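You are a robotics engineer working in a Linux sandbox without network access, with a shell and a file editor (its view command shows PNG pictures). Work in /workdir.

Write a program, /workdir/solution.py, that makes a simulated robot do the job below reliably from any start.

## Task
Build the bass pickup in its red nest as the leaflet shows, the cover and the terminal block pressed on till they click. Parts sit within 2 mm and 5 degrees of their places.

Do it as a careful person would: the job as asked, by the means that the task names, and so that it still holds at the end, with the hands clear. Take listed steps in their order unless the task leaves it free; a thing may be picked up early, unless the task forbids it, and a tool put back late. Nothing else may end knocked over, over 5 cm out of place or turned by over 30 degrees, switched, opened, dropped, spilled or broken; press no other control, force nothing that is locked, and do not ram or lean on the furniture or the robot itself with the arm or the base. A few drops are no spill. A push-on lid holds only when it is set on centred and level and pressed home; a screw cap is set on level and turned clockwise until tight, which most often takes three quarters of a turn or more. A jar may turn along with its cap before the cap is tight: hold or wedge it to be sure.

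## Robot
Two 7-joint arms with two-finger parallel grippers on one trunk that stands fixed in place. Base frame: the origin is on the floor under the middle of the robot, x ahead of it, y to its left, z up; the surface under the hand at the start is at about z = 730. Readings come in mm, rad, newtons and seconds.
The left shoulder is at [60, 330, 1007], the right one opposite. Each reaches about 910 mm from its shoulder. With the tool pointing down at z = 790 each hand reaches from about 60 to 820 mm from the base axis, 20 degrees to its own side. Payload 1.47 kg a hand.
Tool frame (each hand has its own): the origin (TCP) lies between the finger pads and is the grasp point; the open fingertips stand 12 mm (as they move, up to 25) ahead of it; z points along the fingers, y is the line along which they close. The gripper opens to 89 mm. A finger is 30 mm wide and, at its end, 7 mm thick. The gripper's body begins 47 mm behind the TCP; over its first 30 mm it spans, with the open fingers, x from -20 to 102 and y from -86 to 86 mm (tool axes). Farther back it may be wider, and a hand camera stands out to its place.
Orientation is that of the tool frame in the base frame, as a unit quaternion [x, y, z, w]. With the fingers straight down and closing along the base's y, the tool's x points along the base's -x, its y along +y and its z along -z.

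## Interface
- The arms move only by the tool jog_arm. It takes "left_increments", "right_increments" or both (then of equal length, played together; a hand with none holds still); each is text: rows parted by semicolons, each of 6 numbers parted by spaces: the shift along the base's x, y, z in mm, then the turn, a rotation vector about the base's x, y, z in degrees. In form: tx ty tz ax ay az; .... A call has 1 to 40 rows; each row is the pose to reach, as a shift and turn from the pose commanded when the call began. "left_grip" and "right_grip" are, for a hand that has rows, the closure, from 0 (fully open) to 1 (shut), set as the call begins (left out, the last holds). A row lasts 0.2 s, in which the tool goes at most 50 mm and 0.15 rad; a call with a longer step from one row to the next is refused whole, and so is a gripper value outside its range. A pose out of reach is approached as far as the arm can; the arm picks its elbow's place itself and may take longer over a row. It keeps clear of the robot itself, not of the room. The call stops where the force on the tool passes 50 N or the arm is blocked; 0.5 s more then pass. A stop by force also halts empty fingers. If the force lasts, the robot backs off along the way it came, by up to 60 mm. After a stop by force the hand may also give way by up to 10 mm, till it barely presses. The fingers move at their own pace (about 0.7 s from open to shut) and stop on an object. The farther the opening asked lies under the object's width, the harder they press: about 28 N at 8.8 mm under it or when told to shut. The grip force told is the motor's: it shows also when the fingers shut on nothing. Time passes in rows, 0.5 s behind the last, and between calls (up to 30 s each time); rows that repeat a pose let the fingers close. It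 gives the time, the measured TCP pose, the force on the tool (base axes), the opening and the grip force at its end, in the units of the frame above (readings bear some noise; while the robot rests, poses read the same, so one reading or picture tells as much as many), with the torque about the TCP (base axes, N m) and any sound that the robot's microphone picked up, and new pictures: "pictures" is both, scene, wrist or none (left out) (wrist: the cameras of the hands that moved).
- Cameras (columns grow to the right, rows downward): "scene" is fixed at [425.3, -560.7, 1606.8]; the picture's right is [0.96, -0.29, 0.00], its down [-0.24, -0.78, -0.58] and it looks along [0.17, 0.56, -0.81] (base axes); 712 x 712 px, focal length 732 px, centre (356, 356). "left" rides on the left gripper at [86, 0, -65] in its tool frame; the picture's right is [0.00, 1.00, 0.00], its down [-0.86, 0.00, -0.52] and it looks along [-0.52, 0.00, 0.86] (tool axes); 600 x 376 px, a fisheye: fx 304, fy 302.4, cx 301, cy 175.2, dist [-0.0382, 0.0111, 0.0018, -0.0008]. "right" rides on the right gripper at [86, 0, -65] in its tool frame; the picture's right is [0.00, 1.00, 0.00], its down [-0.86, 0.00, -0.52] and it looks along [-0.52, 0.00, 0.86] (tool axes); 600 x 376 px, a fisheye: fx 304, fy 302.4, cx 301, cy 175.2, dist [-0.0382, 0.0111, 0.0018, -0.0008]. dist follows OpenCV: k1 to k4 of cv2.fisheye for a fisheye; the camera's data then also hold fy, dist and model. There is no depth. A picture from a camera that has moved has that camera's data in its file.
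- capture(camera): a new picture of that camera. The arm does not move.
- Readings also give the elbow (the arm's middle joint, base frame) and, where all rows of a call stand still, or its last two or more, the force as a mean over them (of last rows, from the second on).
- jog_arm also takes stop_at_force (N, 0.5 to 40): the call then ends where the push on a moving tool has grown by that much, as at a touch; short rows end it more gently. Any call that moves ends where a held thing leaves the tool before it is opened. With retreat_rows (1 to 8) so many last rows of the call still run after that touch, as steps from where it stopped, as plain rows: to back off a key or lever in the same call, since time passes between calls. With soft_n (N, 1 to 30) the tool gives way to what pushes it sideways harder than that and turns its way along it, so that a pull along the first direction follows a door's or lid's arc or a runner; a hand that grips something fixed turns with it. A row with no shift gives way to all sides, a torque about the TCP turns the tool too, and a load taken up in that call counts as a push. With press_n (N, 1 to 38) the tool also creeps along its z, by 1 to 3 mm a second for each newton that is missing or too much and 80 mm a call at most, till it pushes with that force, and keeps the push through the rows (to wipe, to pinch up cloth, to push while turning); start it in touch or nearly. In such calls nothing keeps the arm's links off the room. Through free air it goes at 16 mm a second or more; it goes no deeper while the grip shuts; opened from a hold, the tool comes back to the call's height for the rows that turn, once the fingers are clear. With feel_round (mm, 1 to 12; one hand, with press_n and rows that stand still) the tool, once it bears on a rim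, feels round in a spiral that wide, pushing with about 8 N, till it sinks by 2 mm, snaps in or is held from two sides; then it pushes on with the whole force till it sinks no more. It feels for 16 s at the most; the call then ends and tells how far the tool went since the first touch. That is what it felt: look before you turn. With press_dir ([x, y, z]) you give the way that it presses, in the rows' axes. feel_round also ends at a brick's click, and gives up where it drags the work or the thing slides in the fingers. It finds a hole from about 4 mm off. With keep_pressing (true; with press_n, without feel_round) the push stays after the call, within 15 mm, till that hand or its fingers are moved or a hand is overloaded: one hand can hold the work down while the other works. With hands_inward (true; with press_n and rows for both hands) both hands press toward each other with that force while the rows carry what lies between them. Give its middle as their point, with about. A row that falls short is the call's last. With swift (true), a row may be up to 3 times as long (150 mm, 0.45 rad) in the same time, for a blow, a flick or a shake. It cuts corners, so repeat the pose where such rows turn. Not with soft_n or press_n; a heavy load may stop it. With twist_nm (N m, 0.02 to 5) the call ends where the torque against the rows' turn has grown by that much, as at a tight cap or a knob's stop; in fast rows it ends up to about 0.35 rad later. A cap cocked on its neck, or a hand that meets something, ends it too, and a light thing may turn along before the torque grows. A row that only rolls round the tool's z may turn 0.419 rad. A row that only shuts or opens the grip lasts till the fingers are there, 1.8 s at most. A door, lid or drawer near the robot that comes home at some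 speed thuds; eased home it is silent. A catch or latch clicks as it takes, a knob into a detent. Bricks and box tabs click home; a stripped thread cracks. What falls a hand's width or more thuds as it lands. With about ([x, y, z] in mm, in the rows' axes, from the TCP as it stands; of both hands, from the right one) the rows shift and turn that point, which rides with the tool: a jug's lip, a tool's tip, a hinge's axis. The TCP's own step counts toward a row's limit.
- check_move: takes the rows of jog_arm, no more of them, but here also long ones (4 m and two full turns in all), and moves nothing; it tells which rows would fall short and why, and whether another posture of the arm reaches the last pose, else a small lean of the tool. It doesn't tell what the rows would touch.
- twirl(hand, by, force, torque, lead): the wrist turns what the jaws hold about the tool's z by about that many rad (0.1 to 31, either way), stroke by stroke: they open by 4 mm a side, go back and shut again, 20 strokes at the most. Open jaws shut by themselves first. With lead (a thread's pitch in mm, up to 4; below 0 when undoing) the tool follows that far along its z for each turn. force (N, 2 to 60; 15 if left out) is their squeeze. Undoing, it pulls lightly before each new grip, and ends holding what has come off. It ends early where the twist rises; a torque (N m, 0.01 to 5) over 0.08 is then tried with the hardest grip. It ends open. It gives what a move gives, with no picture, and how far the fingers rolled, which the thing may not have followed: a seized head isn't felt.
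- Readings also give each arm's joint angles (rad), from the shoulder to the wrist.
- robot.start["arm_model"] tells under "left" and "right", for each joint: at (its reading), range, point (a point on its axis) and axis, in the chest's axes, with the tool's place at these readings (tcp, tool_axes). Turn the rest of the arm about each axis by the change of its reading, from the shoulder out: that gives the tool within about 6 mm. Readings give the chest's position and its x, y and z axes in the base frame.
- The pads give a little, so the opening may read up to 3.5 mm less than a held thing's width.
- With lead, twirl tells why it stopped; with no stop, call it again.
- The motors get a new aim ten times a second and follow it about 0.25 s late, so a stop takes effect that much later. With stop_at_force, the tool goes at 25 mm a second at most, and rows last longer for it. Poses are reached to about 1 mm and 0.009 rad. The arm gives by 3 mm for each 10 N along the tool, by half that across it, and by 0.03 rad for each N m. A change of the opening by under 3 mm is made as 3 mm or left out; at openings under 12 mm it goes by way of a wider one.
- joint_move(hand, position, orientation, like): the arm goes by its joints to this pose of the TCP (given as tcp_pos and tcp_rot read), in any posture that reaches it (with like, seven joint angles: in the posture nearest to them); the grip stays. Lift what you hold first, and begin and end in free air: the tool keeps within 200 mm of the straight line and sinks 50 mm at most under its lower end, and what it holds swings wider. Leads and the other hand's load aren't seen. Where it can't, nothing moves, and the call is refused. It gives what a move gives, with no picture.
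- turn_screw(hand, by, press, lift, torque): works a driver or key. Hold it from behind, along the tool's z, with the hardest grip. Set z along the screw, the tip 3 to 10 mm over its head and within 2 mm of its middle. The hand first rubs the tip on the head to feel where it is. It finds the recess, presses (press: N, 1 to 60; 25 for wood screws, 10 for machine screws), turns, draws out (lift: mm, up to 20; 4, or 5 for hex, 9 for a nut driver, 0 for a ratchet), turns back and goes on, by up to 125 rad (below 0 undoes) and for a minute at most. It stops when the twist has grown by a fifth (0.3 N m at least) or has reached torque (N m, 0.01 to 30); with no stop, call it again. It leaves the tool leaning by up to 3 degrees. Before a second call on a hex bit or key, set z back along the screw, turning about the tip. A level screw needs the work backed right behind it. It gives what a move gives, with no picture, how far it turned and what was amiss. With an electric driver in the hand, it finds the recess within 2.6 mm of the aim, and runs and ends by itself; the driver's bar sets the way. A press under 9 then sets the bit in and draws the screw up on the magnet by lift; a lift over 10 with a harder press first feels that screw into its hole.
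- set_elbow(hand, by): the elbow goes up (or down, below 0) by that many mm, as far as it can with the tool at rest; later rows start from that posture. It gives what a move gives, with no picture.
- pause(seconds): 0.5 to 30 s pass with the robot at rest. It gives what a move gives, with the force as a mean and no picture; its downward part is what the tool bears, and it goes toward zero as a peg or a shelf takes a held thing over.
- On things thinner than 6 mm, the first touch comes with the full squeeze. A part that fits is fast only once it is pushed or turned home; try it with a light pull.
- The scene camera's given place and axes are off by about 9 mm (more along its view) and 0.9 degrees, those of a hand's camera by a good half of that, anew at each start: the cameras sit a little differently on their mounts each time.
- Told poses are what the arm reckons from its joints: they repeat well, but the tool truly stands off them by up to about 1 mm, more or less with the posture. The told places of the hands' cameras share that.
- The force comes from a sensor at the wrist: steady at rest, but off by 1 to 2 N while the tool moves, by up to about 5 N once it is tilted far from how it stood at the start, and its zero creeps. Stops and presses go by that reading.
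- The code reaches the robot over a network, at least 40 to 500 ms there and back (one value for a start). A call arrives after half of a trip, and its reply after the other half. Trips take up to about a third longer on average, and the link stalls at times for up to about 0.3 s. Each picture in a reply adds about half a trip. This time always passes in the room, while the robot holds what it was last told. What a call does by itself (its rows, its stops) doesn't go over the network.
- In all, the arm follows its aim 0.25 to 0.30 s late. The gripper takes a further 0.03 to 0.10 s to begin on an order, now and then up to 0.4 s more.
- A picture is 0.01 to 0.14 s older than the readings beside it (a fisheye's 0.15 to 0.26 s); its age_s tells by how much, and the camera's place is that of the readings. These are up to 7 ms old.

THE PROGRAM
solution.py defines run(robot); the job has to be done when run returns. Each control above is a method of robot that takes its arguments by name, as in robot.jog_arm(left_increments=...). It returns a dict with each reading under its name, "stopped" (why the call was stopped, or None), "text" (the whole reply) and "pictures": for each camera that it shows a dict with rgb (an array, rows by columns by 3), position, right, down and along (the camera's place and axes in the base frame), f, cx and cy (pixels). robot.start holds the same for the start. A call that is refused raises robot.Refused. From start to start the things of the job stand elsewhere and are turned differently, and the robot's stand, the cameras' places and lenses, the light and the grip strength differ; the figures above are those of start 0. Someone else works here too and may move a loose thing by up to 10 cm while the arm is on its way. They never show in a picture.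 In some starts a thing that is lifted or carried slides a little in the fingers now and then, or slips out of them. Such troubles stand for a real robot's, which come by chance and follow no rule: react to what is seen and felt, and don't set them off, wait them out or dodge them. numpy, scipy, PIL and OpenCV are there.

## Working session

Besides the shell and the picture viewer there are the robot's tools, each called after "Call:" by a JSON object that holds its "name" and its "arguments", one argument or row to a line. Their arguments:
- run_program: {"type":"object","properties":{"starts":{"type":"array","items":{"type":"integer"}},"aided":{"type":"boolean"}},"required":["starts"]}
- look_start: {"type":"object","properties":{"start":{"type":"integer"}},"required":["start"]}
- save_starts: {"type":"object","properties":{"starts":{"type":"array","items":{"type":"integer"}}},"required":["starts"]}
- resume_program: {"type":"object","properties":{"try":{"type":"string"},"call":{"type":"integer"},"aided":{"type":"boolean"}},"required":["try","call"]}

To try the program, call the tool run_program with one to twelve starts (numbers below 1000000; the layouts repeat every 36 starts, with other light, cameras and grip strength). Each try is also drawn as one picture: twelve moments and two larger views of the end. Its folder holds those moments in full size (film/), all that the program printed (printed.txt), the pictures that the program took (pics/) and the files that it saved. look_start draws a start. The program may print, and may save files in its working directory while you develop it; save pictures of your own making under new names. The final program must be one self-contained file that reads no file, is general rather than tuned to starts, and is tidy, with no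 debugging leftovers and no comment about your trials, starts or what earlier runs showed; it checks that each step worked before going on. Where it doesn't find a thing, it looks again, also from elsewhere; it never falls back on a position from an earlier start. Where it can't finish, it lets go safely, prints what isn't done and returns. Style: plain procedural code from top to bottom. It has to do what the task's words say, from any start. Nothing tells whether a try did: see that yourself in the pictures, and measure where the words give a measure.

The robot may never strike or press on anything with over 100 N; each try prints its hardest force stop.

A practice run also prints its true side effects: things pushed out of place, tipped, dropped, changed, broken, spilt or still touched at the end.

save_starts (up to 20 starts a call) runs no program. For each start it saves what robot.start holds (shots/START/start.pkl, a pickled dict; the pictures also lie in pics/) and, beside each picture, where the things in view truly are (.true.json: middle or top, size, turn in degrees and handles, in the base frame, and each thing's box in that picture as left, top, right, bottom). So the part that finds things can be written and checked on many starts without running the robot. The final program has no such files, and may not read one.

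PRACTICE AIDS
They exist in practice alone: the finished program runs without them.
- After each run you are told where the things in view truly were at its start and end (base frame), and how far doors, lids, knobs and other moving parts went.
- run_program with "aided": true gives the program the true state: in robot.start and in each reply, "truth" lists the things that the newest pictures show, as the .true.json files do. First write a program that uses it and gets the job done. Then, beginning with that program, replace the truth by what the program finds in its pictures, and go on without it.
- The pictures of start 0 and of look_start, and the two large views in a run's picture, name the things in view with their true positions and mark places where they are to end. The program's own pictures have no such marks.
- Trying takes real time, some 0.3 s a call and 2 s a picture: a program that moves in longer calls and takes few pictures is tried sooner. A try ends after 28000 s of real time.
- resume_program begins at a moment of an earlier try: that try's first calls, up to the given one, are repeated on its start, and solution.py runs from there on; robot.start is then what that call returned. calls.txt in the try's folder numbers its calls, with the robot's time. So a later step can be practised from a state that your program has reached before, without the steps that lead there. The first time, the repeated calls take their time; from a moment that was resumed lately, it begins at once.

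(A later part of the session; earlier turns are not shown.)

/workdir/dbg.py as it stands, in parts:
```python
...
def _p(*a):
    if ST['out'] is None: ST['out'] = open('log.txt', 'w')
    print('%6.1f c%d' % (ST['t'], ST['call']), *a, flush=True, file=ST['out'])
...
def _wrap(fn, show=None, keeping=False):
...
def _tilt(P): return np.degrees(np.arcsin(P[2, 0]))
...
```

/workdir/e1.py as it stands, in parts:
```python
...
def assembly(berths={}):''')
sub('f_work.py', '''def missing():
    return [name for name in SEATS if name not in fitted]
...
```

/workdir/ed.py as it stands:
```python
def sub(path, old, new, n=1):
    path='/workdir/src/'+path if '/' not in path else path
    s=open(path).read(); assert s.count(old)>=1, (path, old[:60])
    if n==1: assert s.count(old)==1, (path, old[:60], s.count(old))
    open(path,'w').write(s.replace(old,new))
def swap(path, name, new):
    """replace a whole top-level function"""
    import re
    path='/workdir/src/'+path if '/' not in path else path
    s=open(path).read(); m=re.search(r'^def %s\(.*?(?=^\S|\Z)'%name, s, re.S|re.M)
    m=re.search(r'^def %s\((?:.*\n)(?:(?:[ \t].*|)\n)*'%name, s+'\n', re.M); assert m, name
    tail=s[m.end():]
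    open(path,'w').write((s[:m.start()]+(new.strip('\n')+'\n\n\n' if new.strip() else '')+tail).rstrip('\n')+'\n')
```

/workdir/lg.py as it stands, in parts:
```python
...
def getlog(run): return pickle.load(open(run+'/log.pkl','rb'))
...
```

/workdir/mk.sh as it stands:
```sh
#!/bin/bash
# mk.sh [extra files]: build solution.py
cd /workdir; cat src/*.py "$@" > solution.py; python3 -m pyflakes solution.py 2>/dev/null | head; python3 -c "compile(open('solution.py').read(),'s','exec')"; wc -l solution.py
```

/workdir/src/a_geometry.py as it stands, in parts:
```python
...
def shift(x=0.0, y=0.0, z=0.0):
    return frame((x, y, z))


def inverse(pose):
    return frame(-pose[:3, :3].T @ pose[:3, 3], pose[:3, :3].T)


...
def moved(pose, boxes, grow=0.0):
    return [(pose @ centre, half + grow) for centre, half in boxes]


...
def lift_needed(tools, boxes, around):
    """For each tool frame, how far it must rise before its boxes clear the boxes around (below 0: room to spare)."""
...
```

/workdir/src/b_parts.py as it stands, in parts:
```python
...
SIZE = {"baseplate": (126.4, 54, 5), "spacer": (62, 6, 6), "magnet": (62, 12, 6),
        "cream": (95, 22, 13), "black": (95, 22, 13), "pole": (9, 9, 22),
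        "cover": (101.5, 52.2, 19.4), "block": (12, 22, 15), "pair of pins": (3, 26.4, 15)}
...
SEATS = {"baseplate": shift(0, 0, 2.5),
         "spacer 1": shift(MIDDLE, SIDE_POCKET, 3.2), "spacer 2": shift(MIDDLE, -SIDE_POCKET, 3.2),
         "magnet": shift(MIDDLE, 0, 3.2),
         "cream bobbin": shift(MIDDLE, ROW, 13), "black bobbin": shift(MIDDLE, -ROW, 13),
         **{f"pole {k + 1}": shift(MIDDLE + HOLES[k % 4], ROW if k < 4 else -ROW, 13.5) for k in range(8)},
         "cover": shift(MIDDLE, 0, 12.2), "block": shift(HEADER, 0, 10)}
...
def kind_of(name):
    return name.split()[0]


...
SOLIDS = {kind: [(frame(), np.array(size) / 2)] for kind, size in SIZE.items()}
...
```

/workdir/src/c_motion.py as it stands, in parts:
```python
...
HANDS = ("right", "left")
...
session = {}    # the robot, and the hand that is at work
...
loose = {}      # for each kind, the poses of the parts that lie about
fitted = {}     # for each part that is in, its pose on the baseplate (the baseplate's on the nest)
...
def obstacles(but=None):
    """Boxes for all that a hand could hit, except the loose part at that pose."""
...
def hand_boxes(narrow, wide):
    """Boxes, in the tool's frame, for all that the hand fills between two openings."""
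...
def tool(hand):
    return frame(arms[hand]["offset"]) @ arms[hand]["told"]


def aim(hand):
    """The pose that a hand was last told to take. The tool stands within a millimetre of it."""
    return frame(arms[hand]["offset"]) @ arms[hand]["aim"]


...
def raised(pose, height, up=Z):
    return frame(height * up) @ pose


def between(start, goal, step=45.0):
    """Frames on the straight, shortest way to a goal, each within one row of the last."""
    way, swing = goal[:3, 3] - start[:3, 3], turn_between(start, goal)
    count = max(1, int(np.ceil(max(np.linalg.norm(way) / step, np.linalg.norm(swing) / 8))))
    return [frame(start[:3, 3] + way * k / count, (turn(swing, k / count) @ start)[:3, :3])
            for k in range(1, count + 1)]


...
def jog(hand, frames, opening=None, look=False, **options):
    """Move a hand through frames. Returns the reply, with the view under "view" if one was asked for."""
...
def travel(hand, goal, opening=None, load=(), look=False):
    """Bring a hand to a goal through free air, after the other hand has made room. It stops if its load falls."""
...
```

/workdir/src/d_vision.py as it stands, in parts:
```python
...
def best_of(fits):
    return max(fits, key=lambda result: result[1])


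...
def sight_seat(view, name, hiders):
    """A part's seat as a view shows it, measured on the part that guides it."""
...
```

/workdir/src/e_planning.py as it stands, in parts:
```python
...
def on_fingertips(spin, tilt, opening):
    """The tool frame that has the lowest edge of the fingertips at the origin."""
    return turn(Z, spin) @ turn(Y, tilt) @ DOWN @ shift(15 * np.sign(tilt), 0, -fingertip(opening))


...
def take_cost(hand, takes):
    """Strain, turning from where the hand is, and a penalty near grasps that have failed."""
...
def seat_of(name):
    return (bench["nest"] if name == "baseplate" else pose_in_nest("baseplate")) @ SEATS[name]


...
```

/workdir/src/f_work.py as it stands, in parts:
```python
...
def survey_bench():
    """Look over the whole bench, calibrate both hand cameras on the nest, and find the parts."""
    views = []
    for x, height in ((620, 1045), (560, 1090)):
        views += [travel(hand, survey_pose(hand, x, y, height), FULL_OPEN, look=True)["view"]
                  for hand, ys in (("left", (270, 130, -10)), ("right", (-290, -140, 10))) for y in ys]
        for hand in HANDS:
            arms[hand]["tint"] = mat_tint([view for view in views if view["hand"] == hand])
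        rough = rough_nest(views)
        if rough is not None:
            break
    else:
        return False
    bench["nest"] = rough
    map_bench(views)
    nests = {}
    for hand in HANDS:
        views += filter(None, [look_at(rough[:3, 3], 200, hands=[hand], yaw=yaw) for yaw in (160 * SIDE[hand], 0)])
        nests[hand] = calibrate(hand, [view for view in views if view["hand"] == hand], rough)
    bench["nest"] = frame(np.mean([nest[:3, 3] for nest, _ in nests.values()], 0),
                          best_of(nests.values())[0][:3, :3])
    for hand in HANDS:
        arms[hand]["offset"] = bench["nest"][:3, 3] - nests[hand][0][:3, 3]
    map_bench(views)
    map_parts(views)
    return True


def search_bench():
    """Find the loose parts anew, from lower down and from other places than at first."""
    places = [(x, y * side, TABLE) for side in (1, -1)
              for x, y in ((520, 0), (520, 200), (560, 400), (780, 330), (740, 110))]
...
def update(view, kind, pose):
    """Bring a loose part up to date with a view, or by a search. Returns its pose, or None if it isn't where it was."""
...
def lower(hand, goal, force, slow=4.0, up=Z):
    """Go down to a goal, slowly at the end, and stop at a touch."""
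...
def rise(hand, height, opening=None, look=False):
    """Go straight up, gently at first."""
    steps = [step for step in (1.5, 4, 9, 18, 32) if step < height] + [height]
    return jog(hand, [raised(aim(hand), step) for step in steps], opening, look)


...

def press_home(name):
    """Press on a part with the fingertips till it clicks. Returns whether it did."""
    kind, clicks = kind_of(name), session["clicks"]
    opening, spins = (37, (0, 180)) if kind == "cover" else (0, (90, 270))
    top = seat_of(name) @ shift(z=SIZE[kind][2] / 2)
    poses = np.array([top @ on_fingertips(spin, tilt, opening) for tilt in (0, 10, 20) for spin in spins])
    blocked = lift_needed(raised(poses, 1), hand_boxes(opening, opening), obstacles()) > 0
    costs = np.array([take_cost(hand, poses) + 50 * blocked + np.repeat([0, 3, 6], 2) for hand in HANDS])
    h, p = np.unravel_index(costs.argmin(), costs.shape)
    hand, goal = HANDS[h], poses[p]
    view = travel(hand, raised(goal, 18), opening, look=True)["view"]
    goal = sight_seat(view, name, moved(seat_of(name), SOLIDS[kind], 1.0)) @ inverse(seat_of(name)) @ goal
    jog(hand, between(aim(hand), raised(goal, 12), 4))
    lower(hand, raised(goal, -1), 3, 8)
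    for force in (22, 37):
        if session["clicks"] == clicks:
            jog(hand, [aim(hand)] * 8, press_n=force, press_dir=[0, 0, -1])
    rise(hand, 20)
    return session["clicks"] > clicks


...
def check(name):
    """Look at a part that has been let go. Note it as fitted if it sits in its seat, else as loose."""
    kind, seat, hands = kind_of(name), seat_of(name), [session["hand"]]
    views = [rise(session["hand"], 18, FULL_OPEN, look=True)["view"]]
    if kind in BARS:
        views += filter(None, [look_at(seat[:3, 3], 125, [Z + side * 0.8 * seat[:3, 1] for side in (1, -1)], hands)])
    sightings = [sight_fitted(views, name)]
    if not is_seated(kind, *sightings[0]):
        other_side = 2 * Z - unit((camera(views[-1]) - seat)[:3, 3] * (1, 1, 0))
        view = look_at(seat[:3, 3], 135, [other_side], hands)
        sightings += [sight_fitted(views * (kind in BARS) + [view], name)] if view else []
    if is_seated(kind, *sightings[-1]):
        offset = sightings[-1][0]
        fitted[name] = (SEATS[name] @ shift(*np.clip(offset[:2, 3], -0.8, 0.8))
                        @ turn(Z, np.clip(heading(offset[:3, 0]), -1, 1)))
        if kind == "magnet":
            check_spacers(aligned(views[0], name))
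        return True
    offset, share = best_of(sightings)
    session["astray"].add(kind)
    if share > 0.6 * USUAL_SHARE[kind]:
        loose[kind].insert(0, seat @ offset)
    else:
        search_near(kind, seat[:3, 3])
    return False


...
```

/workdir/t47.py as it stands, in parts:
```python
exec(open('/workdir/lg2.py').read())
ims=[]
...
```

```bash
cd /workdir && cp -r src src_bak_047 && sed -n 8,34p src/b_parts.py && python3 - <<'E'
from ed import *
swap('f_work.py','press_home','''def touch_top(name):
    """Bring a hand's fingertips down onto a part in its seat. Returns how much too high the part feels."""
    kind = kind_of(name)
    opening, spins = (37, (0, 180)) if kind == "cover" else (0, (90, 270))
    top = seat_of(name) @ shift(z=SIZE[kind][2] / 2)
    poses = np.array([top @ on_fingertips(spin, tilt, opening) for tilt in (0, 10, 20) for spin in spins])
    blocked = lift_needed(raised(poses, 1), hand_boxes(opening, opening), obstacles()) > 0
    costs = np.array([take_cost(hand, poses) + 50 * blocked + np.repeat([0, 3, 6], 2) for hand in HANDS])
    h, p = np.unravel_index(costs.argmin(), costs.shape)
    hand, goal = HANDS[h], poses[p]
    view = travel(hand, raised(goal, 24), opening, look=True)["view"]
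    goal = sight_seat(view, name, moved(seat_of(name), SOLIDS[kind], 1.0)) @ inverse(seat_of(name)) @ goal
    jog(hand, between(aim(hand), raised(goal, 22), 4))
    lower(hand, raised(goal, -3.5), 3, 10.5)
    return (tool(hand) - goal)[2, 3]


def press_home(name):
    """Press on a part with the fingertips till it clicks. Returns whether it did."""
    clicks = session["clicks"]
    touch_top(name)
    hand = session["hand"]
    for force in (22, 37):
        if session["clicks"] == clicks:
            jog(hand, [aim(hand)] * 8, press_n=force, press_dir=[0, 0, -1])
    rise(hand, 20)
    return session["clicks"] > clicks


def feels_seated(name):
    """Whether a fingertip finds a part's top as high as it stands in its seat."""
    higher = touch_top(name)
    rise(session["hand"], 32)
    return abs(higher) < 2
''')
sub('f_work.py','''    """Look at a part that has been let go. Note it as fitted if it sits in its seat, else as loose."""''',
'''    """Look at a part that has been let go. Note it as fitted if it sits in its seat, else as loose.

    A pole is hard to tell from its neighbours, so one that looks amiss is also felt for."""''')
sub('f_work.py','''        return True
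    offset, share = best_of(sightings)
''','''        return True
    if kind == "pole" and feels_seated(name):
        fitted[name] = SEATS[name]
        return True
    offset, share = best_of(sightings)
''')
E
cat > x3.py <<'E'


# ---- dev: exercise the touch test on empty seats and on seated poles
_wrap('touch_top', lambda r, n: '%s %.2f %s tilt %.0f' % (n, r, session['hand'], _tilt(tool(session['hand']))))
_install, _is_seated = install, is_seated
def install(name, aside=False):
    ST['name'] = name
    if name in ('pole 3', 'pole 7') and not aside:
        _p('EMPTY', name, feels_seated(name))
    return _install(name, aside)
def is_seated(kind, *a):
    return _is_seated(kind, *a) and not (kind == 'pole' and ST['name'] in ('pole 2', 'pole 4', 'pole 5'))
E
awk 'length>120' src/*.py; ./mk.sh dbg.py x3.py
cat > tt1.py <<'E'
exec(open('/workdir/lg2.py').read())
import copy
for d in sorted(glob.glob('/workdir/runs/04[456]_*'))[::4]:
    out=[]
    for e in [e for e in getlog(d) if e['fn']=='sight_fitted' and 'pole' in e['state'][4][1]][::3]:
        for dd,s in zip((arms,bench,loose,fitted),copy.deepcopy(e['state'][:4])): dd.clear(); dd.update(s)
        session.update(hand=e['hand'],failed=[]); name=e['state'][4][1]
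        top = seat_of(name) @ shift(z=11)
        poses = np.array([top @ on_fingertips(spin, tilt, 0) for tilt in (0, 10, 20) for spin in (90,270)])
        blocked = lift_needed(raised(poses, 1), hand_boxes(0, 0), obstacles()) > 0
        costs = np.array([take_cost(hand, poses) + 50 * blocked + np.repeat([0, 3, 6], 2) for hand in HANDS])
        h, p = np.unravel_index(costs.argmin(), costs.shape)
        out.append('%s %s%d c%.1f free %.1f'%(name[-1],HANDS[h][0],p,costs.min(),lift_needed(poses[p][None],hand_boxes(0,0),obstacles())[0]))
    print(d[-4:],' | '.join(out))
E
python3 tt1.py
```

```text
SIZE = {"baseplate": (126.4, 54, 5), "spacer": (62, 6, 6), "magnet": (62, 12, 6),
        "cream": (95, 22, 13), "black": (95, 22, 13), "pole": (9, 9, 22),
        "cover": (101.5, 52.2, 19.4), "block": (12, 22, 15), "pair of pins": (3, 26.4, 15)}
MIDDLE, ROW, PITCH, PIN, SIDE_POCKET, HEADER = -10.0, 11.7, 19.05, 42.7, 20.2, 54.5
HOLES = [(k - 1.5) * PITCH for k in range(4)]
NEST_HEIGHT, MAT_HEIGHT, REST_HEIGHT, GUIDE_HEIGHT = 22.0, 10.0, 8.0, 2.0

# The leaflet's steps: each part's name and its seat (the baseplate's on the nest, the others' on the baseplate).
SEATS = {"baseplate": shift(0, 0, 2.5),
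         "spacer 1": shift(MIDDLE, SIDE_POCKET, 3.2), "spacer 2": shift(MIDDLE, -SIDE_POCKET, 3.2),
         "magnet": shift(MIDDLE, 0, 3.2),
         "cream bobbin": shift(MIDDLE, ROW, 13), "black bobbin": shift(MIDDLE, -ROW, 13),
         **{f"pole {k + 1}": shift(MIDDLE + HOLES[k % 4], ROW if k < 4 else -ROW, 13.5) for k in range(8)},
         "cover": shift(MIDDLE, 0, 12.2), "block": shift(HEADER, 0, 10)}

# How far above its seat a part first meets what guides it, and from how high it may slide home alone.
ENTRY = {"baseplate": 2.5, "spacer": 2.5, "magnet": 2.5, "cream": 11.5, "black": 11.5,
         "pole": 16.5, "cover": 16.5, "block": 7.0}
SLIDE = {"baseplate": 0.5, "spacer": 1.1, "magnet": 0.6, "cream": 6.5, "black": 6.5,
         "pole": 10.0, "cover": 0.0, "block": 0.0}
# How far above its seat a part may stop and yet surely be in its guides; the bars are always felt in.
SURELY_IN = {"baseplate": 0.8, "spacer": -np.inf, "magnet": -np.inf, "cream": 3.0, "black": 3.0,
             "pole": 3.5, "cover": 3.0, "block": 1.5}
FEEL_FORCE = {"cover": 10, "block": 22}
SPACER_WIDTH = 6.05    # a spacer is higher than wide: in jaws that read more than this, it lies on its side
BARS, BOBBINS, CLICKING = ("spacer", "magnet"), ("cream", "black"), ("cover", "block")

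2277 solution.py
1020 1 r1 c0.1 free -5.0 | 4 r1 c0.4 free -5.0 | 7 r1 c0.4 free -5.0
1024 1 r1 c0.9 free -5.0 | 4 r1 c0.4 free -5.0 | 6 r1 c0.4 free -5.0 | 8 r1 c0.4 free -5.0
1028 1 r1 c0.3 free -5.0 | 4 r1 c0.4 free -5.0 | 6 r0 c0.4 free -5.0 | 7 r1 c0.4 free -5.0
1030 1 r1 c0.3 free -5.0 | 4 r1 c0.4 free -5.0 | 7 r1 c0.4 free -5.0
1034 1 l1 c1.1 free -5.0 | 4 l1 c2.7 free -5.0 | 7 l0 c1.0 free -5.0
1038 1 l0 c0.1 free -5.0 | 4 l1 c0.9 free -5.0 | 7 l1 c0.9 free -5.0
1042 1 l1 c1.8 free -5.0 | 4 l3 c3.7 free -5.0 | 7 l1 c1.4 free -5.0
1046 1 l1 c1.0 free -5.0 | 4 r0 c0.5 free -5.0 | 7 r1 c0.4 free -5.0
1051 1 l0 c0.1 free -5.0 | 4 l1 c0.9 free -5.0 | 6 l1 c0.9 free -5.0
```

```bash
cd /workdir && cat mk.sh && cat x3.py && ls runs | tail -5 && cat src/*.py | wc -l && diff -r src src_bak_047
```

```text
#!/bin/bash
# mk.sh [extra files]: build solution.py
cd /workdir; cat src/*.py "$@" > solution.py; python3 -m pyflakes solution.py 2>/dev/null | head; python3 -c "compile(open('solution.py').read(),'s','exec')"; wc -l solution.py


# ---- dev: exercise the touch test on empty seats and on seated poles
_wrap('touch_top', lambda r, n: '%s %.2f %s tilt %.0f' % (n, r, session['hand'], _tilt(tool(session['hand']))))
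_install, _is_seated = install, is_seated
def install(name, aside=False):
    ST['name'] = name
    if name in ('pole 3', 'pole 7') and not aside:
        _p('EMPTY', name, feels_seated(name))
    return _install(name, aside)
def is_seated(kind, *a):
    return _is_seated(kind, *a) and not (kind == 'pole' and ST['name'] in ('pole 2', 'pole 4', 'pole 5'))
047_start5029
047_start5032
047_start5035
047_start5038
047_start5041
2172
diff -r src/f_work.py src_bak_047/f_work.py
333,335c333,335
< def touch_top(name):
<     """Bring a hand's fingertips down onto a part in its seat. Returns how much too high the part feels."""
<     kind = kind_of(name)
---
> def press_home(name):
>     """Press on a part with the fingertips till it clicks. Returns whether it did."""
>     kind, clicks = kind_of(name), session["clicks"]
343c343
<     view = travel(hand, raised(goal, 24), opening, look=True)["view"]
---
>     view = travel(hand, raised(goal, 18), opening, look=True)["view"]
345,354c345,346
<     jog(hand, between(aim(hand), raised(goal, 22), 4))
<     lower(hand, raised(goal, -3.5), 3, 10.5)
<     return (tool(hand) - goal)[2, 3]
< 
< 
< def press_home(name):
<     """Press on a part with the fingertips till it clicks. Returns whether it did."""
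<     clicks = session["clicks"]
<     touch_top(name)
<     hand = session["hand"]
---
>     jog(hand, between(aim(hand), raised(goal, 12), 4))
>     lower(hand, raised(goal, -1), 3, 8)
362,368d353
< def feels_seated(name):
<     """Whether a fingertip finds a part's top as high as it stands in its seat."""
<     higher = touch_top(name)
<     rise(session["hand"], 32)
<     return abs(higher) < 2
< 
< 
386,388c371
<     """Look at a part that has been let go. Note it as fitted if it sits in its seat, else as loose.
< 
<     A pole is hard to tell from its neighbours, so one that looks amiss is also felt for."""
---
>     """Look at a part that has been let go. Note it as fitted if it sits in its seat, else as loose."""
404,406d386
<         return True
<     if kind == "pole" and feels_seated(name):
<         fitted[name] = SEATS[name]
```

Call:
{"name": "run_program", "arguments": {
  "starts": [5020,5056,6001,6004,6007,6010,6013,6016,6019,6022,6025,6028]
}}

```text
start 5020: the program ran to its end; ended at 1068 s after 415 calls; force stops 0; side effects: none; picture: runs/048_start5020/film.png
truly, at the start (base frame, mm): pickup baseplate middle [514.0, -89.0, 748.0], turned 46.0 degrees; bar magnet middle [678.0, 65.0, 751.0], turned -90.0 degrees; maple spacer middle [668.0, 165.0, 751.0], turned -90.0 degrees; maple spacer middle [708.0, 165.0, 751.0], turned -90.0 degrees; black coil bobbin middle [576.0, 75.0, 746.0], turned -146.0 degrees; cream coil bobbin middle [824.0, 110.0, 746.0], turned -90.0 degrees; pole piece middle [603.0, -170.0, 751.0], turned 32.0 degrees; pole piece middle [503.0, -350.0, 741.0], turned 24.0 degrees; pole piece middle [684.0, -467.0, 751.0], turned -26.0 degrees; pole piece middle [537.0, -357.0, 751.0],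 turned 44.0 degrees; pole piece middle [638.0, -341.0, 751.0], turned 174.0 degrees; pole piece middle [770.0, -241.0, 751.0], turned -157.0 degrees; pole piece middle [715.0, -428.0, 751.0], turned 41.0 degrees; pole piece middle [623.0, -124.0, 751.0], turned -2.0 degrees; pickup cover middle [505.0, -234.0, 747.0], turned 41.0 degrees; terminal block middle [596.0, -353.0, 746.0], turned 46.0 degrees
truly, at the end (base frame, mm): pickup baseplate middle [703.0, -127.0, 772.0], turned -90.0 degrees; black coil bobbin middle [692.0, -117.0, 778.0], turned -90.0 degrees; pole piece middle [715.0, -88.0, 778.0], turned -44.0 degrees; pole piece middle [692.0, -126.0, 778.0], turned 103.0 degrees; pole piece middle [692.0, -88.0, 778.0], turned -15.0 degrees; pole piece middle [692.0, -145.0, 778.0], turned 76.0 degrees; pole piece middle [715.0, -145.0, 778.0], turned -29.0 degrees; pole piece middle [715.0, -126.0, 778.0], turned 135.0 degrees; pole piece middle [692.0, -107.0, 778.0], turned 112.0 degrees; pole piece middle [715.0, -107.0, 778.0], turned 57.0 degrees; pickup cover middle [703.0, -117.0, 777.0], turned 90.0 degrees; terminal block middle [703.0, -181.0, 775.0], turned 90.0 degrees
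The pickup is built.

start 5056: the program ran to its end; ended at 1080 s after 409 calls; force stops 0; side effects: none; picture: runs/048_start5056/film.png
truly, at the start (base frame, mm): pickup baseplate middle [514.0, -89.0, 748.0], turned 46.0 degrees; bar magnet middle [677.0, 65.0, 751.0], turned -90.0 degrees; maple spacer middle [667.0, 165.0, 751.0], turned -90.0 degrees; maple spacer middle [707.0, 165.0, 751.0], turned -90.0 degrees; black coil bobbin middle [576.0, 75.0, 746.0], turned -146.0 degrees; cream coil bobbin middle [823.0, 110.0, 746.0], turned -90.0 degrees; pole piece middle [603.0, -170.0, 751.0], turned 32.0 degrees; pole piece middle [503.0, -350.0, 741.0], turned 24.0 degrees; pole piece middle [684.0, -467.0, 751.0], turned -26.0 degrees; pole piece middle [537.0, -357.0, 751.0], turned 44.0 degrees; pole piece middle [638.0, -341.0, 751.0], turned 174.0 degrees; pole piece middle [770.0, -241.0, 751.0], turned -157.0 degrees; pole piece middle [715.0, -428.0, 751.0], turned 41.0 degrees; pole piece middle [623.0, -124.0, 751.0], turned -2.0 degrees; pickup cover middle [505.0, -234.0, 747.0], turned 41.0 degrees; terminal block middle [596.0, -353.0, 746.0], turned 46.0 degrees
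truly, at the end (base frame, mm): pickup baseplate middle [703.0, -127.0, 772.0], turned -90.0 degrees; bar magnet middle [703.0, -117.0, 768.0], turned -90.0 degrees; maple spacer middle [723.0, -117.0, 769.0], turned 90.0 degrees; maple spacer middle [683.0, -117.0, 768.0], turned -90.0 degrees; black coil bobbin middle [691.0, -117.0, 778.0], turned -90.0 degrees; cream coil bobbin middle [714.0, -117.0, 779.0], turned -90.0 degrees; pole piece middle [714.0, -108.0, 778.0], turned -177.0 degrees; pole piece middle [691.0, -145.0, 779.0], turned 47.0 degrees; pole piece middle [691.0, -89.0, 778.0], turned -15.0 degrees; pole piece middle [691.0, -127.0, 779.0], turned 118.0 degrees; pole piece middle [714.0, -126.0, 778.0], turned -106.0 degrees; pole piece middle [714.0, -146.0, 778.0], turned 81.0 degrees; pole piece middle [691.0, -108.0, 778.0], turned -120.0 degrees; pole piece middle [714.0, -89.0, 778.0], turned -168.0 degrees; pickup cover middle [703.0, -117.0, 778.0], turned 90.0 degrees; terminal block middle [703.0, -181.0, 775.0], turned -90.0 degrees
The pickup is built.

start 6001: the program ran to its end; ended at 1712 s after 552 calls; force stops 0; side effects: none; picture: runs/048_start6001/film.png
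truly, at the start (base frame, mm): pickup baseplate middle [480.0, 120.0, 750.0], turned -81.0 degrees; bar magnet middle [627.0, 165.0, 751.0], turned -90.0 degrees; maple spacer middle [617.0, 265.0, 751.0], turned -90.0 degrees; maple spacer middle [657.0, 265.0, 751.0], turned -90.0 degrees; black coil bobbin middle [585.0, 347.0, 746.0], turned -97.0 degrees; cream coil bobbin middle [824.0, 234.0, 746.0], turned -161.0 degrees; pole piece middle [656.0, 93.0, 751.0], turned 71.0 degrees; pole piece middle [729.0, 81.0, 751.0], turned -177.0 degrees; pole piece middle [672.0, -266.0, 751.0], turned -63.0 degrees; pole piece middle [493.0, -326.0, 751.0], turned 142.0 degrees; pole piece middle [528.0, -99.0, 751.0], turned -132.0 degrees; pole piece middle [493.0, -82.0, 751.0], turned -39.0 degrees; pole piece middle [735.0, -251.0, 751.0], turned 162.0 degrees; pole piece middle [716.0, -165.0, 751.0], turned 119.0 degrees; pickup cover middle [515.0, -202.0, 750.0], turned -84.0 degrees; terminal block middle [618.0, -333.0, 746.0], turned 174.0 degrees
truly, at the end (base frame, mm): pickup baseplate middle [653.0, -27.0, 772.0], turned -90.0 degrees; maple spacer middle [632.0, -17.0, 768.0], turned -90.0 degrees; black coil bobbin middle [641.0, -18.0, 778.0], turned -90.0 degrees; cream coil bobbin middle [664.0, -17.0, 778.0], turned 90.0 degrees; pole piece middle [641.0, 11.0, 778.0], turned -34.0 degrees; pole piece middle [664.0, -27.0, 778.0], turned 149.0 degrees; pole piece middle [672.0, -266.0, 751.0], turned -63.0 degrees; pole piece middle [493.0, -326.0, 751.0], turned 142.0 degrees; pole piece middle [664.0, 11.0, 778.0], turned 168.0 degrees; pole piece middle [642.0, 8.0, 800.0], turned -106.0 degrees; pole piece middle [665.0, -46.0, 778.0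], turned -75.0 degrees; pole piece middle [664.0, -8.0, 778.0], turned 89.0 degrees; pickup cover middle [515.0, -202.0, 750.0], turned -84.0 degrees; terminal block middle [618.0, -333.0, 746.0], turned 174.0 degrees
Had to stop: dev time cap
Not done: pole 5, pole 6, pole 7, pole 8, cover, block

start 6004: the program ran to its end; ended at 821 s after 353 calls; force stops 0; side effects: none; picture: runs/048_start6004/film.png
truly, at the start (base frame, mm): pickup baseplate middle [492.0, 119.0, 750.0], turned -71.0 degrees; bar magnet middle [627.0, 165.0, 751.0], turned -90.0 degrees; maple spacer middle [617.0, 265.0, 751.0], turned -90.0 degrees; maple spacer middle [657.0, 265.0, 751.0], turned -90.0 degrees; black coil bobbin middle [735.0, 118.0, 746.0], turned 11.0 degrees; cream coil bobbin middle [861.0, 261.0, 746.0], turned 117.0 degrees; pole piece middle [535.0, -336.0, 751.0], turned -174.0 degrees; pole piece middle [505.0, -137.0, 751.0], turned -40.0 degrees; pole piece middle [605.0, -190.0, 751.0], turned 52.0 degrees; pole piece middle [714.0, -367.0, 751.0], turned 177.0 degrees; pole piece middle [514.0, -52.0, 751.0], turned 31.0 degrees; pole piece middle [726.0, -319.0, 751.0], turned 141.0 degrees; pole piece middle [577.0, -185.0, 751.0], turned 176.0 degrees; pole piece middle [462.0, -186.0, 735.0], turned -89.0 degrees; pickup cover middle [455.0, -276.0, 746.0], turned -112.0 degrees; terminal block middle [684.0, -422.0, 746.0], turned 134.0 degrees
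truly, at the end (base frame, mm): pickup baseplate middle [653.0, -26.0, 772.0], turned -90.0 degrees; maple spacer middle [633.0, -16.0, 768.0], turned -90.0 degrees; black coil bobbin middle [642.0, -16.0, 778.0], turned 90.0 degrees; cream coil bobbin middle [664.0, -16.0, 778.0], turned 90.0 degrees; pole piece middle [665.0, -26.0, 778.0], turned -75.0 degrees; pole piece middle [642.0, -26.0, 778.0], turned -15.0 degrees; pole piece middle [665.0, -7.0, 778.0], turned 15.0 degrees; pole piece middle [642.0, 12.0, 778.0], turned 42.0 degrees; pole piece middle [665.0, -45.0, 778.0], turned 2.0 degrees; pole piece middle [642.0, -7.0, 778.0], turned 75.0 degrees; pole piece middle [665.0, 12.0, 778.0], turned -57.0 degrees; pole piece middle [642.0, -45.0, 779.0], turned 59.0 degrees; pickup cover middle [653.0, -16.0, 777.0], turned -90.0 degrees; terminal block middle [653.0, -80.0, 775.0], turned -90.0 degrees
The pickup is built.

start 6007: the program ran to its end; ended at 1007 s after 400 calls; force stops 0; side effects: none; picture: runs/048_start6007/film.png
truly, at the start (base frame, mm): pickup baseplate middle [460.0, 103.0, 748.0], turned -117.0 degrees; bar magnet middle [627.0, 115.0, 751.0], turned -90.0 degrees; maple spacer middle [617.0, 215.0, 751.0], turned -90.0 degrees; maple spacer middle [657.0, 215.0, 751.0], turned -90.0 degrees; black coil bobbin middle [731.0, 283.0, 746.0], turned -28.0 degrees; cream coil bobbin middle [862.0, 205.0, 746.0], turned -150.0 degrees; pole piece middle [571.0, -53.0, 751.0], turned 131.0 degrees; pole piece middle [755.0, 25.0, 751.0], turned 161.0 degrees; pole piece middle [467.0, -48.0, 741.0], turned -157.0 degrees; pole piece middle [599.0, -325.0, 751.0], turned -170.0 degrees; pole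 piece middle [566.0, -286.0, 751.0], turned 28.0 degrees; pole piece middle [579.0, -77.0, 751.0], turned -15.0 degrees; pole piece middle [558.0, -388.0, 751.0], turned -125.0 degrees; pole piece middle [723.0, -438.0, 751.0], turned 78.0 degrees; pickup cover middle [452.0, -134.0, 746.0], turned 134.0 degrees; terminal block middle [764.0, -53.0, 746.0], turned 10.0 degrees
truly, at the end (base frame, mm): pickup baseplate middle [652.0, -77.0, 772.0], turned -90.0 degrees; pole piece middle [664.0, -95.0, 778.0], turned -44.0 degrees; pole piece middle [664.0, -58.0, 778.0], turned -149.0 degrees; pole piece middle [641.0, -95.0, 779.0], turned -151.0 degrees; pole piece middle [641.0, -57.0, 778.0], turned 105.0 degrees; pole piece middle [664.0, -39.0, 778.0], turned -123.0 degrees; pole piece middle [641.0, -39.0, 778.0], turned 1.0 degrees; pole piece middle [664.0, -77.0, 778.0], turned -23.0 degrees; pole piece middle [641.0, -76.0, 778.0], turned 156.0 degrees; pickup cover middle [652.0, -67.0, 777.0], turned 91.0 degrees; terminal block middle [653.0, -131.0, 775.0], turned -90.0 degrees
The pickup is built.

start 6010: the program ran to its end; ended at 1258 s after 463 calls; force stops 1, the hardest at 50 N; side effects: none; picture: runs/048_start6010/film.png
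truly, at the start (base frame, mm): pickup baseplate middle [601.0, 332.0, 755.0], turned 67.0 degrees; bar magnet middle [677.0, 215.0, 751.0], turned -90.0 degrees; maple spacer middle [667.0, 315.0, 751.0], turned -90.0 degrees; maple spacer middle [707.0, 315.0, 751.0], turned -90.0 degrees; black coil bobbin middle [515.0, 121.0, 744.0], turned -29.0 degrees; cream coil bobbin middle [878.0, 279.0, 746.0], turned -153.0 degrees; pole piece middle [779.0, 107.0, 751.0], turned -153.0 degrees; pole piece middle [493.0, -119.0, 741.0], turned 105.0 degrees; pole piece middle [779.0, -95.0, 751.0], turned -39.0 degrees; pole piece middle [653.0, -330.0, 751.0], turned -142.0 degrees; pole piece middle [748.0, 132.0, 751.0], turned -69.0 degrees; pole piece middle [662.0, -232.0, 751.0], turned 150.0 degrees; pole piece middle [606.0, -188.0, 751.0], turned 175.0 degrees; pole piece middle [781.0, -291.0, 751.0], turned -45.0 degrees; pickup cover middle [568.0, -90.0, 750.0], turned -160.0 degrees; terminal block middle [608.0, -238.0, 746.0], turned -132.0 degrees
truly, at the end (base frame, mm): pickup baseplate middle [703.0, 24.0, 772.0], turned -90.0 degrees; black coil bobbin middle [691.0, 34.0, 778.0], turned 90.0 degrees; cream coil bobbin middle [714.0, 34.0, 778.0], turned 90.0 degrees; pole piece middle [714.0, 5.0, 778.0], turned 137.0 degrees; pole piece middle [691.0, 5.0, 779.0], turned 135.0 degrees; pole piece middle [714.0, 24.0, 778.0], turned -14.0 degrees; pole piece middle [714.0, 43.0, 778.0], turned 102.0 degrees; pole piece middle [691.0, 43.0, 778.0], turned 56.0 degrees; pole piece middle [691.0, 24.0, 778.0], turned 75.0 degrees; pole piece middle [714.0, 62.0, 778.0], turned 153.0 degrees; pole piece middle [691.0, 62.0, 778.0], turned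 -51.0 degrees; pickup cover middle [703.0, 34.0, 777.0], turned 90.0 degrees; terminal block middle [703.0, -30.0, 775.0], turned -89.0 degrees
The pickup is built.

start 6013: the program ran to its end; ended at 797 s after 316 calls; force stops 0; side effects: none; picture: runs/048_start6013/film.png
truly, at the start (base frame, mm): pickup baseplate middle [457.0, 234.0, 748.0], turned 57.0 degrees; bar magnet middle [627.0, 265.0, 751.0], turned -90.0 degrees; maple spacer middle [617.0, 365.0, 751.0], turned -90.0 degrees; maple spacer middle [657.0, 365.0, 751.0], turned -90.0 degrees; black coil bobbin middle [703.0, 445.0, 746.0], turned -94.0 degrees; cream coil bobbin middle [805.0, 379.0, 746.0], turned -179.0 degrees; pole piece middle [631.0, -40.0, 751.0], turned 41.0 degrees; pole piece middle [721.0, -12.0, 751.0], turned -112.0 degrees; pole piece middle [509.0, 0.0, 751.0], turned -156.0 degrees; pole piece middle [548.0, 84.0, 751.0], turned -47.0 degrees; pole piece middle [662.0, -47.0, 751.0], turned 150.0 degrees; pole piece middle [588.0, -154.0, 751.0], turned 8.0 degrees; pole piece middle [667.0, -288.0, 751.0], turned 141.0 degrees; pole piece middle [749.0, -246.0, 751.0], turned 132.0 degrees; pickup cover middle [528.0, -229.0, 750.0], turned 65.0 degrees; terminal block middle [715.0, -111.0, 746.0], turned 177.0 degrees
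truly, at the end (base frame, mm): pickup baseplate middle [653.0, 73.0, 772.0], turned -90.0 degrees; black coil bobbin middle [641.0, 83.0, 778.0], turned -90.0 degrees; cream coil bobbin middle [664.0, 83.0, 778.0], turned 90.0 degrees; pole piece middle [664.0, 92.0, 778.0], turned 49.0 degrees; pole piece middle [664.0, 73.0, 778.0], turned 147.0 degrees; pole piece middle [641.0, 54.0, 779.0], turned -137.0 degrees; pole piece middle [642.0, 92.0, 778.0], turned 26.0 degrees; pole piece middle [641.0, 111.0, 778.0], turned 149.0 degrees; pole piece middle [664.0, 54.0, 778.0], turned -19.0 degrees; pole piece middle [664.0, 111.0, 778.0], turned 16.0 degrees; pole piece middle [641.0, 73.0, 779.0], turned -150.0 degrees; pickup cover middle [653.0, 83.0, 777.0], turned 90.0 degrees; terminal block middle [653.0, 19.0, 775.0], turned -90.0 degrees
The pickup is built.

start 6016: the program ran to its end; ended at 809 s after 341 calls; force stops 0; side effects: none; picture: runs/048_start6016/film.png
truly, at the start (base frame, mm): pickup baseplate middle [513.0, -3.0, 748.0], turned 64.0 degrees; bar magnet middle [678.0, 65.0, 751.0], turned -90.0 degrees; maple spacer middle [668.0, 165.0, 751.0], turned -90.0 degrees; maple spacer middle [708.0, 165.0, 751.0], turned -90.0 degrees; black coil bobbin middle [662.0, 259.0, 746.0], turned 19.0 degrees; cream coil bobbin middle [817.0, 154.0, 746.0], turned -170.0 degrees; pole piece middle [726.0, -395.0, 751.0], turned -76.0 degrees; pole piece middle [529.0, -170.0, 751.0], turned 19.0 degrees; pole piece middle [490.0, -330.0, 741.0], turned -71.0 degrees; pole piece middle [756.0, -283.0, 751.0], turned -116.0 degrees; pole piece middle [626.0, -102.0, 751.0], turned -164.0 degrees; pole piece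 middle [684.0, -262.0, 751.0], turned -118.0 degrees; pole piece middle [629.0, -343.0, 751.0], turned 165.0 degrees; pole piece middle [807.0, -201.0, 751.0], turned 167.0 degrees; pickup cover middle [547.0, -423.0, 750.0], turned -17.0 degrees; terminal block middle [716.0, -425.0, 746.0], turned -23.0 degrees
truly, at the end (base frame, mm): pickup baseplate middle [703.0, -127.0, 772.0], turned -90.0 degrees; bar magnet middle [703.0, -117.0, 768.0], turned -90.0 degrees; maple spacer middle [683.0, -117.0, 768.0], turned -90.0 degrees; black coil bobbin middle [691.0, -117.0, 778.0], turned 90.0 degrees; cream coil bobbin middle [714.0, -117.0, 778.0], turned -90.0 degrees; pole piece middle [691.0, -107.0, 778.0], turned 100.0 degrees; pole piece middle [691.0, -126.0, 778.0], turned 98.0 degrees; pole piece middle [691.0, -145.0, 779.0], turned -46.0 degrees; pole piece middle [691.0, -88.0, 778.0], turned 167.0 degrees; pole piece middle [714.0, -107.0, 778.0], turned -14.0 degrees; pole piece middle [714.0, -145.0, 778.0], turned -116.0 degrees; pole piece middle [714.0, -88.0, 778.0], turned 0.0 degrees; pole piece middle [714.0, -126.0, 778.0], turned -86.0 degrees; pickup cover middle [703.0, -117.0, 777.0], turned -91.0 degrees; terminal block middle [702.0, -181.0, 775.0], turned 90.0 degrees
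The pickup is built.

start 6019: the program ran to its end; ended at 804 s after 319 calls; force stops 0; side effects: none; picture: runs/048_start6019/film.png
truly, at the start (base frame, mm): pickup baseplate middle [439.0, 167.0, 746.0], turned 6.0 degrees; bar magnet middle [628.0, 265.0, 751.0], turned -90.0 degrees; maple spacer middle [618.0, 365.0, 751.0], turned -90.0 degrees; maple spacer middle [658.0, 365.0, 751.0], turned -90.0 degrees; black coil bobbin middle [714.0, 253.0, 746.0], turned 98.0 degrees; cream coil bobbin middle [767.0, 18.0, 746.0], turned 106.0 degrees; pole piece middle [741.0, -141.0, 751.0], turned -138.0 degrees; pole piece middle [491.0, -69.0, 751.0], turned 105.0 degrees; pole piece middle [715.0, -186.0, 751.0], turned -70.0 degrees; pole piece middle [568.0, 3.0, 751.0], turned 131.0 degrees; pole piece middle [461.0, -97.0, 735.0], turned 90.0 degrees; pole piece middle [593.0, -179.0, 751.0], turned -171.0 degrees; pole piece middle [527.0, -33.0, 751.0], turned -145.0 degrees; pole piece middle [546.0, -216.0, 751.0], turned -142.0 degrees; pickup cover middle [560.0, -109.0, 750.0], turned -93.0 degrees; terminal block middle [436.0, -16.0, 736.0], turned 65.0 degrees
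truly, at the end (base frame, mm): pickup baseplate middle [653.0, 73.0, 772.0], turned -90.0 degrees; black coil bobbin middle [641.0, 83.0, 778.0], turned 90.0 degrees; cream coil bobbin middle [664.0, 83.0, 778.0], turned 90.0 degrees; pole piece middle [641.0, 111.0, 778.0], turned -61.0 degrees; pole piece middle [641.0, 73.0, 778.0], turned -3.0 degrees; pole piece middle [641.0, 92.0, 778.0], turned -134.0 degrees; pole piece middle [664.0, 111.0, 778.0], turned 53.0 degrees; pole piece middle [641.0, 54.0, 779.0], turned 15.0 degrees; pole piece middle [664.0, 54.0, 778.0], turned 168.0 degrees; pole piece middle [664.0, 92.0, 778.0], turned -51.0 degrees; pole piece middle [664.0, 73.0, 778.0], turned 108.0 degrees; pickup cover middle [653.0, 83.0, 777.0], turned -90.0 degrees; terminal block middle [652.0, 19.0, 775.0], turned 90.0 degrees
The pickup is built.

start 6022: the program ran to its end; ended at 821 s after 352 calls; force stops 0; side effects: none; picture: runs/048_start6022/film.png
truly, at the start (base frame, mm): pickup baseplate middle [510.0, 1.0, 750.0], turned -97.0 degrees; bar magnet middle [627.0, 165.0, 751.0], turned -90.0 degrees; maple spacer middle [617.0, 265.0, 751.0], turned -90.0 degrees; maple spacer middle [657.0, 265.0, 751.0], turned -90.0 degrees; black coil bobbin middle [764.0, 98.0, 746.0], turned -97.0 degrees; cream coil bobbin middle [779.0, 258.0, 746.0], turned -120.0 degrees; pole piece middle [719.0, -171.0, 751.0], turned -121.0 degrees; pole piece middle [666.0, -410.0, 751.0], turned -109.0 degrees; pole piece middle [726.0, 20.0, 751.0], turned -145.0 degrees; pole piece middle [743.0, -283.0, 751.0], turned 142.0 degrees; pole piece middle [583.0, 114.0, 751.0], turned -102.0 degrees; pole piece middle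 [660.0, -383.0, 751.0], turned 31.0 degrees; pole piece middle [623.0, -361.0, 751.0], turned -70.0 degrees; pole piece middle [562.0, -377.0, 751.0], turned 88.0 degrees; pickup cover middle [494.0, -217.0, 750.0], turned 16.0 degrees; terminal block middle [665.0, -190.0, 746.0], turned -178.0 degrees
truly, at the end (base frame, mm): pickup baseplate middle [653.0, -26.0, 772.0], turned -90.0 degrees; black coil bobbin middle [642.0, -16.0, 778.0], turned -90.0 degrees; cream coil bobbin middle [665.0, -16.0, 778.0], turned 90.0 degrees; pole piece middle [665.0, -45.0, 778.0], turned -123.0 degrees; pole piece middle [665.0, -26.0, 778.0], turned -53.0 degrees; pole piece middle [665.0, -7.0, 778.0], turned -17.0 degrees; pickup cover middle [653.0, -16.0, 777.0], turned 90.0 degrees; terminal block middle [653.0, -80.0, 775.0], turned -91.0 degrees
The pickup is built.

start 6025: the program ran to its end; ended at 804 s after 357 calls; force stops 0; side effects: none; picture: runs/048_start6025/film.png
truly, at the start (base frame, mm): pickup baseplate middle [617.0, 194.0, 750.0], turned -89.0 degrees; bar magnet middle [677.0, 65.0, 751.0], turned -90.0 degrees; maple spacer middle [667.0, 165.0, 751.0], turned -90.0 degrees; maple spacer middle [707.0, 165.0, 751.0], turned -90.0 degrees; black coil bobbin middle [811.0, 209.0, 746.0], turned 142.0 degrees; cream coil bobbin middle [823.0, 110.0, 746.0], turned -90.0 degrees; pole piece middle [546.0, -269.0, 751.0], turned -108.0 degrees; pole piece middle [771.0, -390.0, 751.0], turned -14.0 degrees; pole piece middle [705.0, -270.0, 751.0], turned -92.0 degrees; pole piece middle [635.0, -198.0, 751.0], turned 111.0 degrees; pole piece middle [620.0, -25.0, 751.0], turned 30.0 degrees; pole piece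 middle [703.0, -355.0, 751.0], turned -34.0 degrees; pole piece middle [650.0, -277.0, 751.0], turned 23.0 degrees; pole piece middle [778.0, -295.0, 751.0], turned -140.0 degrees; pickup cover middle [525.0, -98.0, 749.0], turned -153.0 degrees; terminal block middle [781.0, -462.0, 746.0], turned 76.0 degrees
truly, at the end (base frame, mm): pickup baseplate middle [703.0, -126.0, 772.0], turned -90.0 degrees; pole piece middle [692.0, -125.0, 778.0], turned -32.0 degrees; pole piece middle [692.0, -107.0, 778.0], turned -73.0 degrees; pole piece middle [692.0, -88.0, 778.0], turned -75.0 degrees; pole piece middle [715.0, -107.0, 778.0], turned 167.0 degrees; pole piece middle [715.0, -126.0, 778.0], turned 105.0 degrees; pole piece middle [691.0, -144.0, 778.0], turned -9.0 degrees; pole piece middle [715.0, -88.0, 778.0], turned -43.0 degrees; pole piece middle [715.0, -145.0, 778.0], turned 110.0 degrees; pickup cover middle [703.0, -116.0, 777.0], turned -90.0 degrees; terminal block middle [703.0, -180.0, 775.0], turned -90.0 degrees
The pickup is built.

start 6028: the program ran to its end; ended at 758 s after 330 calls; force stops 0; side effects: none; picture: runs/048_start6028/film.png
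truly, at the start (base frame, mm): pickup baseplate middle [514.0, -89.0, 748.0], turned 46.0 degrees; bar magnet middle [678.0, 65.0, 751.0], turned -90.0 degrees; maple spacer middle [668.0, 165.0, 751.0], turned -90.0 degrees; maple spacer middle [708.0, 165.0, 751.0], turned -90.0 degrees; black coil bobbin middle [576.0, 75.0, 746.0], turned -146.0 degrees; cream coil bobbin middle [824.0, 110.0, 746.0], turned -90.0 degrees; pole piece middle [603.0, -170.0, 751.0], turned 32.0 degrees; pole piece middle [503.0, -350.0, 741.0], turned 24.0 degrees; pole piece middle [684.0, -467.0, 751.0], turned -26.0 degrees; pole piece middle [537.0, -357.0, 751.0], turned 44.0 degrees; pole piece middle [638.0, -341.0, 751.0], turned 174.0 degrees; pole piece middle [770.0, -241.0, 751.0], turned -157.0 degrees; pole piece middle [715.0, -428.0, 751.0], turned 41.0 degrees; pole piece middle [623.0, -124.0, 751.0], turned -2.0 degrees; pickup cover middle [505.0, -234.0, 747.0], turned 41.0 degrees; terminal block middle [596.0, -353.0, 746.0], turned 46.0 degrees
truly, at the end (base frame, mm): pickup baseplate middle [703.0, -127.0, 772.0], turned -90.0 degrees; bar magnet middle [703.0, -117.0, 768.0], turned -90.0 degrees; maple spacer middle [683.0, -117.0, 768.0], turned -90.0 degrees; maple spacer middle [723.0, -117.0, 768.0], turned 90.0 degrees; black coil bobbin middle [691.0, -117.0, 778.0], turned -90.0 degrees; cream coil bobbin middle [714.0, -118.0, 778.0], turned -90.0 degrees; pole piece middle [714.0, -127.0, 778.0], turned 137.0 degrees; pole piece middle [691.0, -146.0, 779.0], turned 48.0 degrees; pole piece middle [691.0, -89.0, 778.0], turned -14.0 degrees; pole piece middle [691.0, -127.0, 778.0], turned 118.0 degrees; pole piece middle [714.0, -146.0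, 778.0], turned 171.0 degrees; pole piece middle [714.0, -89.0, 778.0], turned 107.0 degrees; pole piece middle [691.0, -108.0, 778.0], turned -36.0 degrees; pole piece middle [714.0, -108.0, 778.0], turned 117.0 degrees; pickup cover middle [703.0, -117.0, 777.0], turned 90.0 degrees; terminal block middle [703.0, -181.0, 775.0], turned 90.0 degrees
The pickup is built.
```

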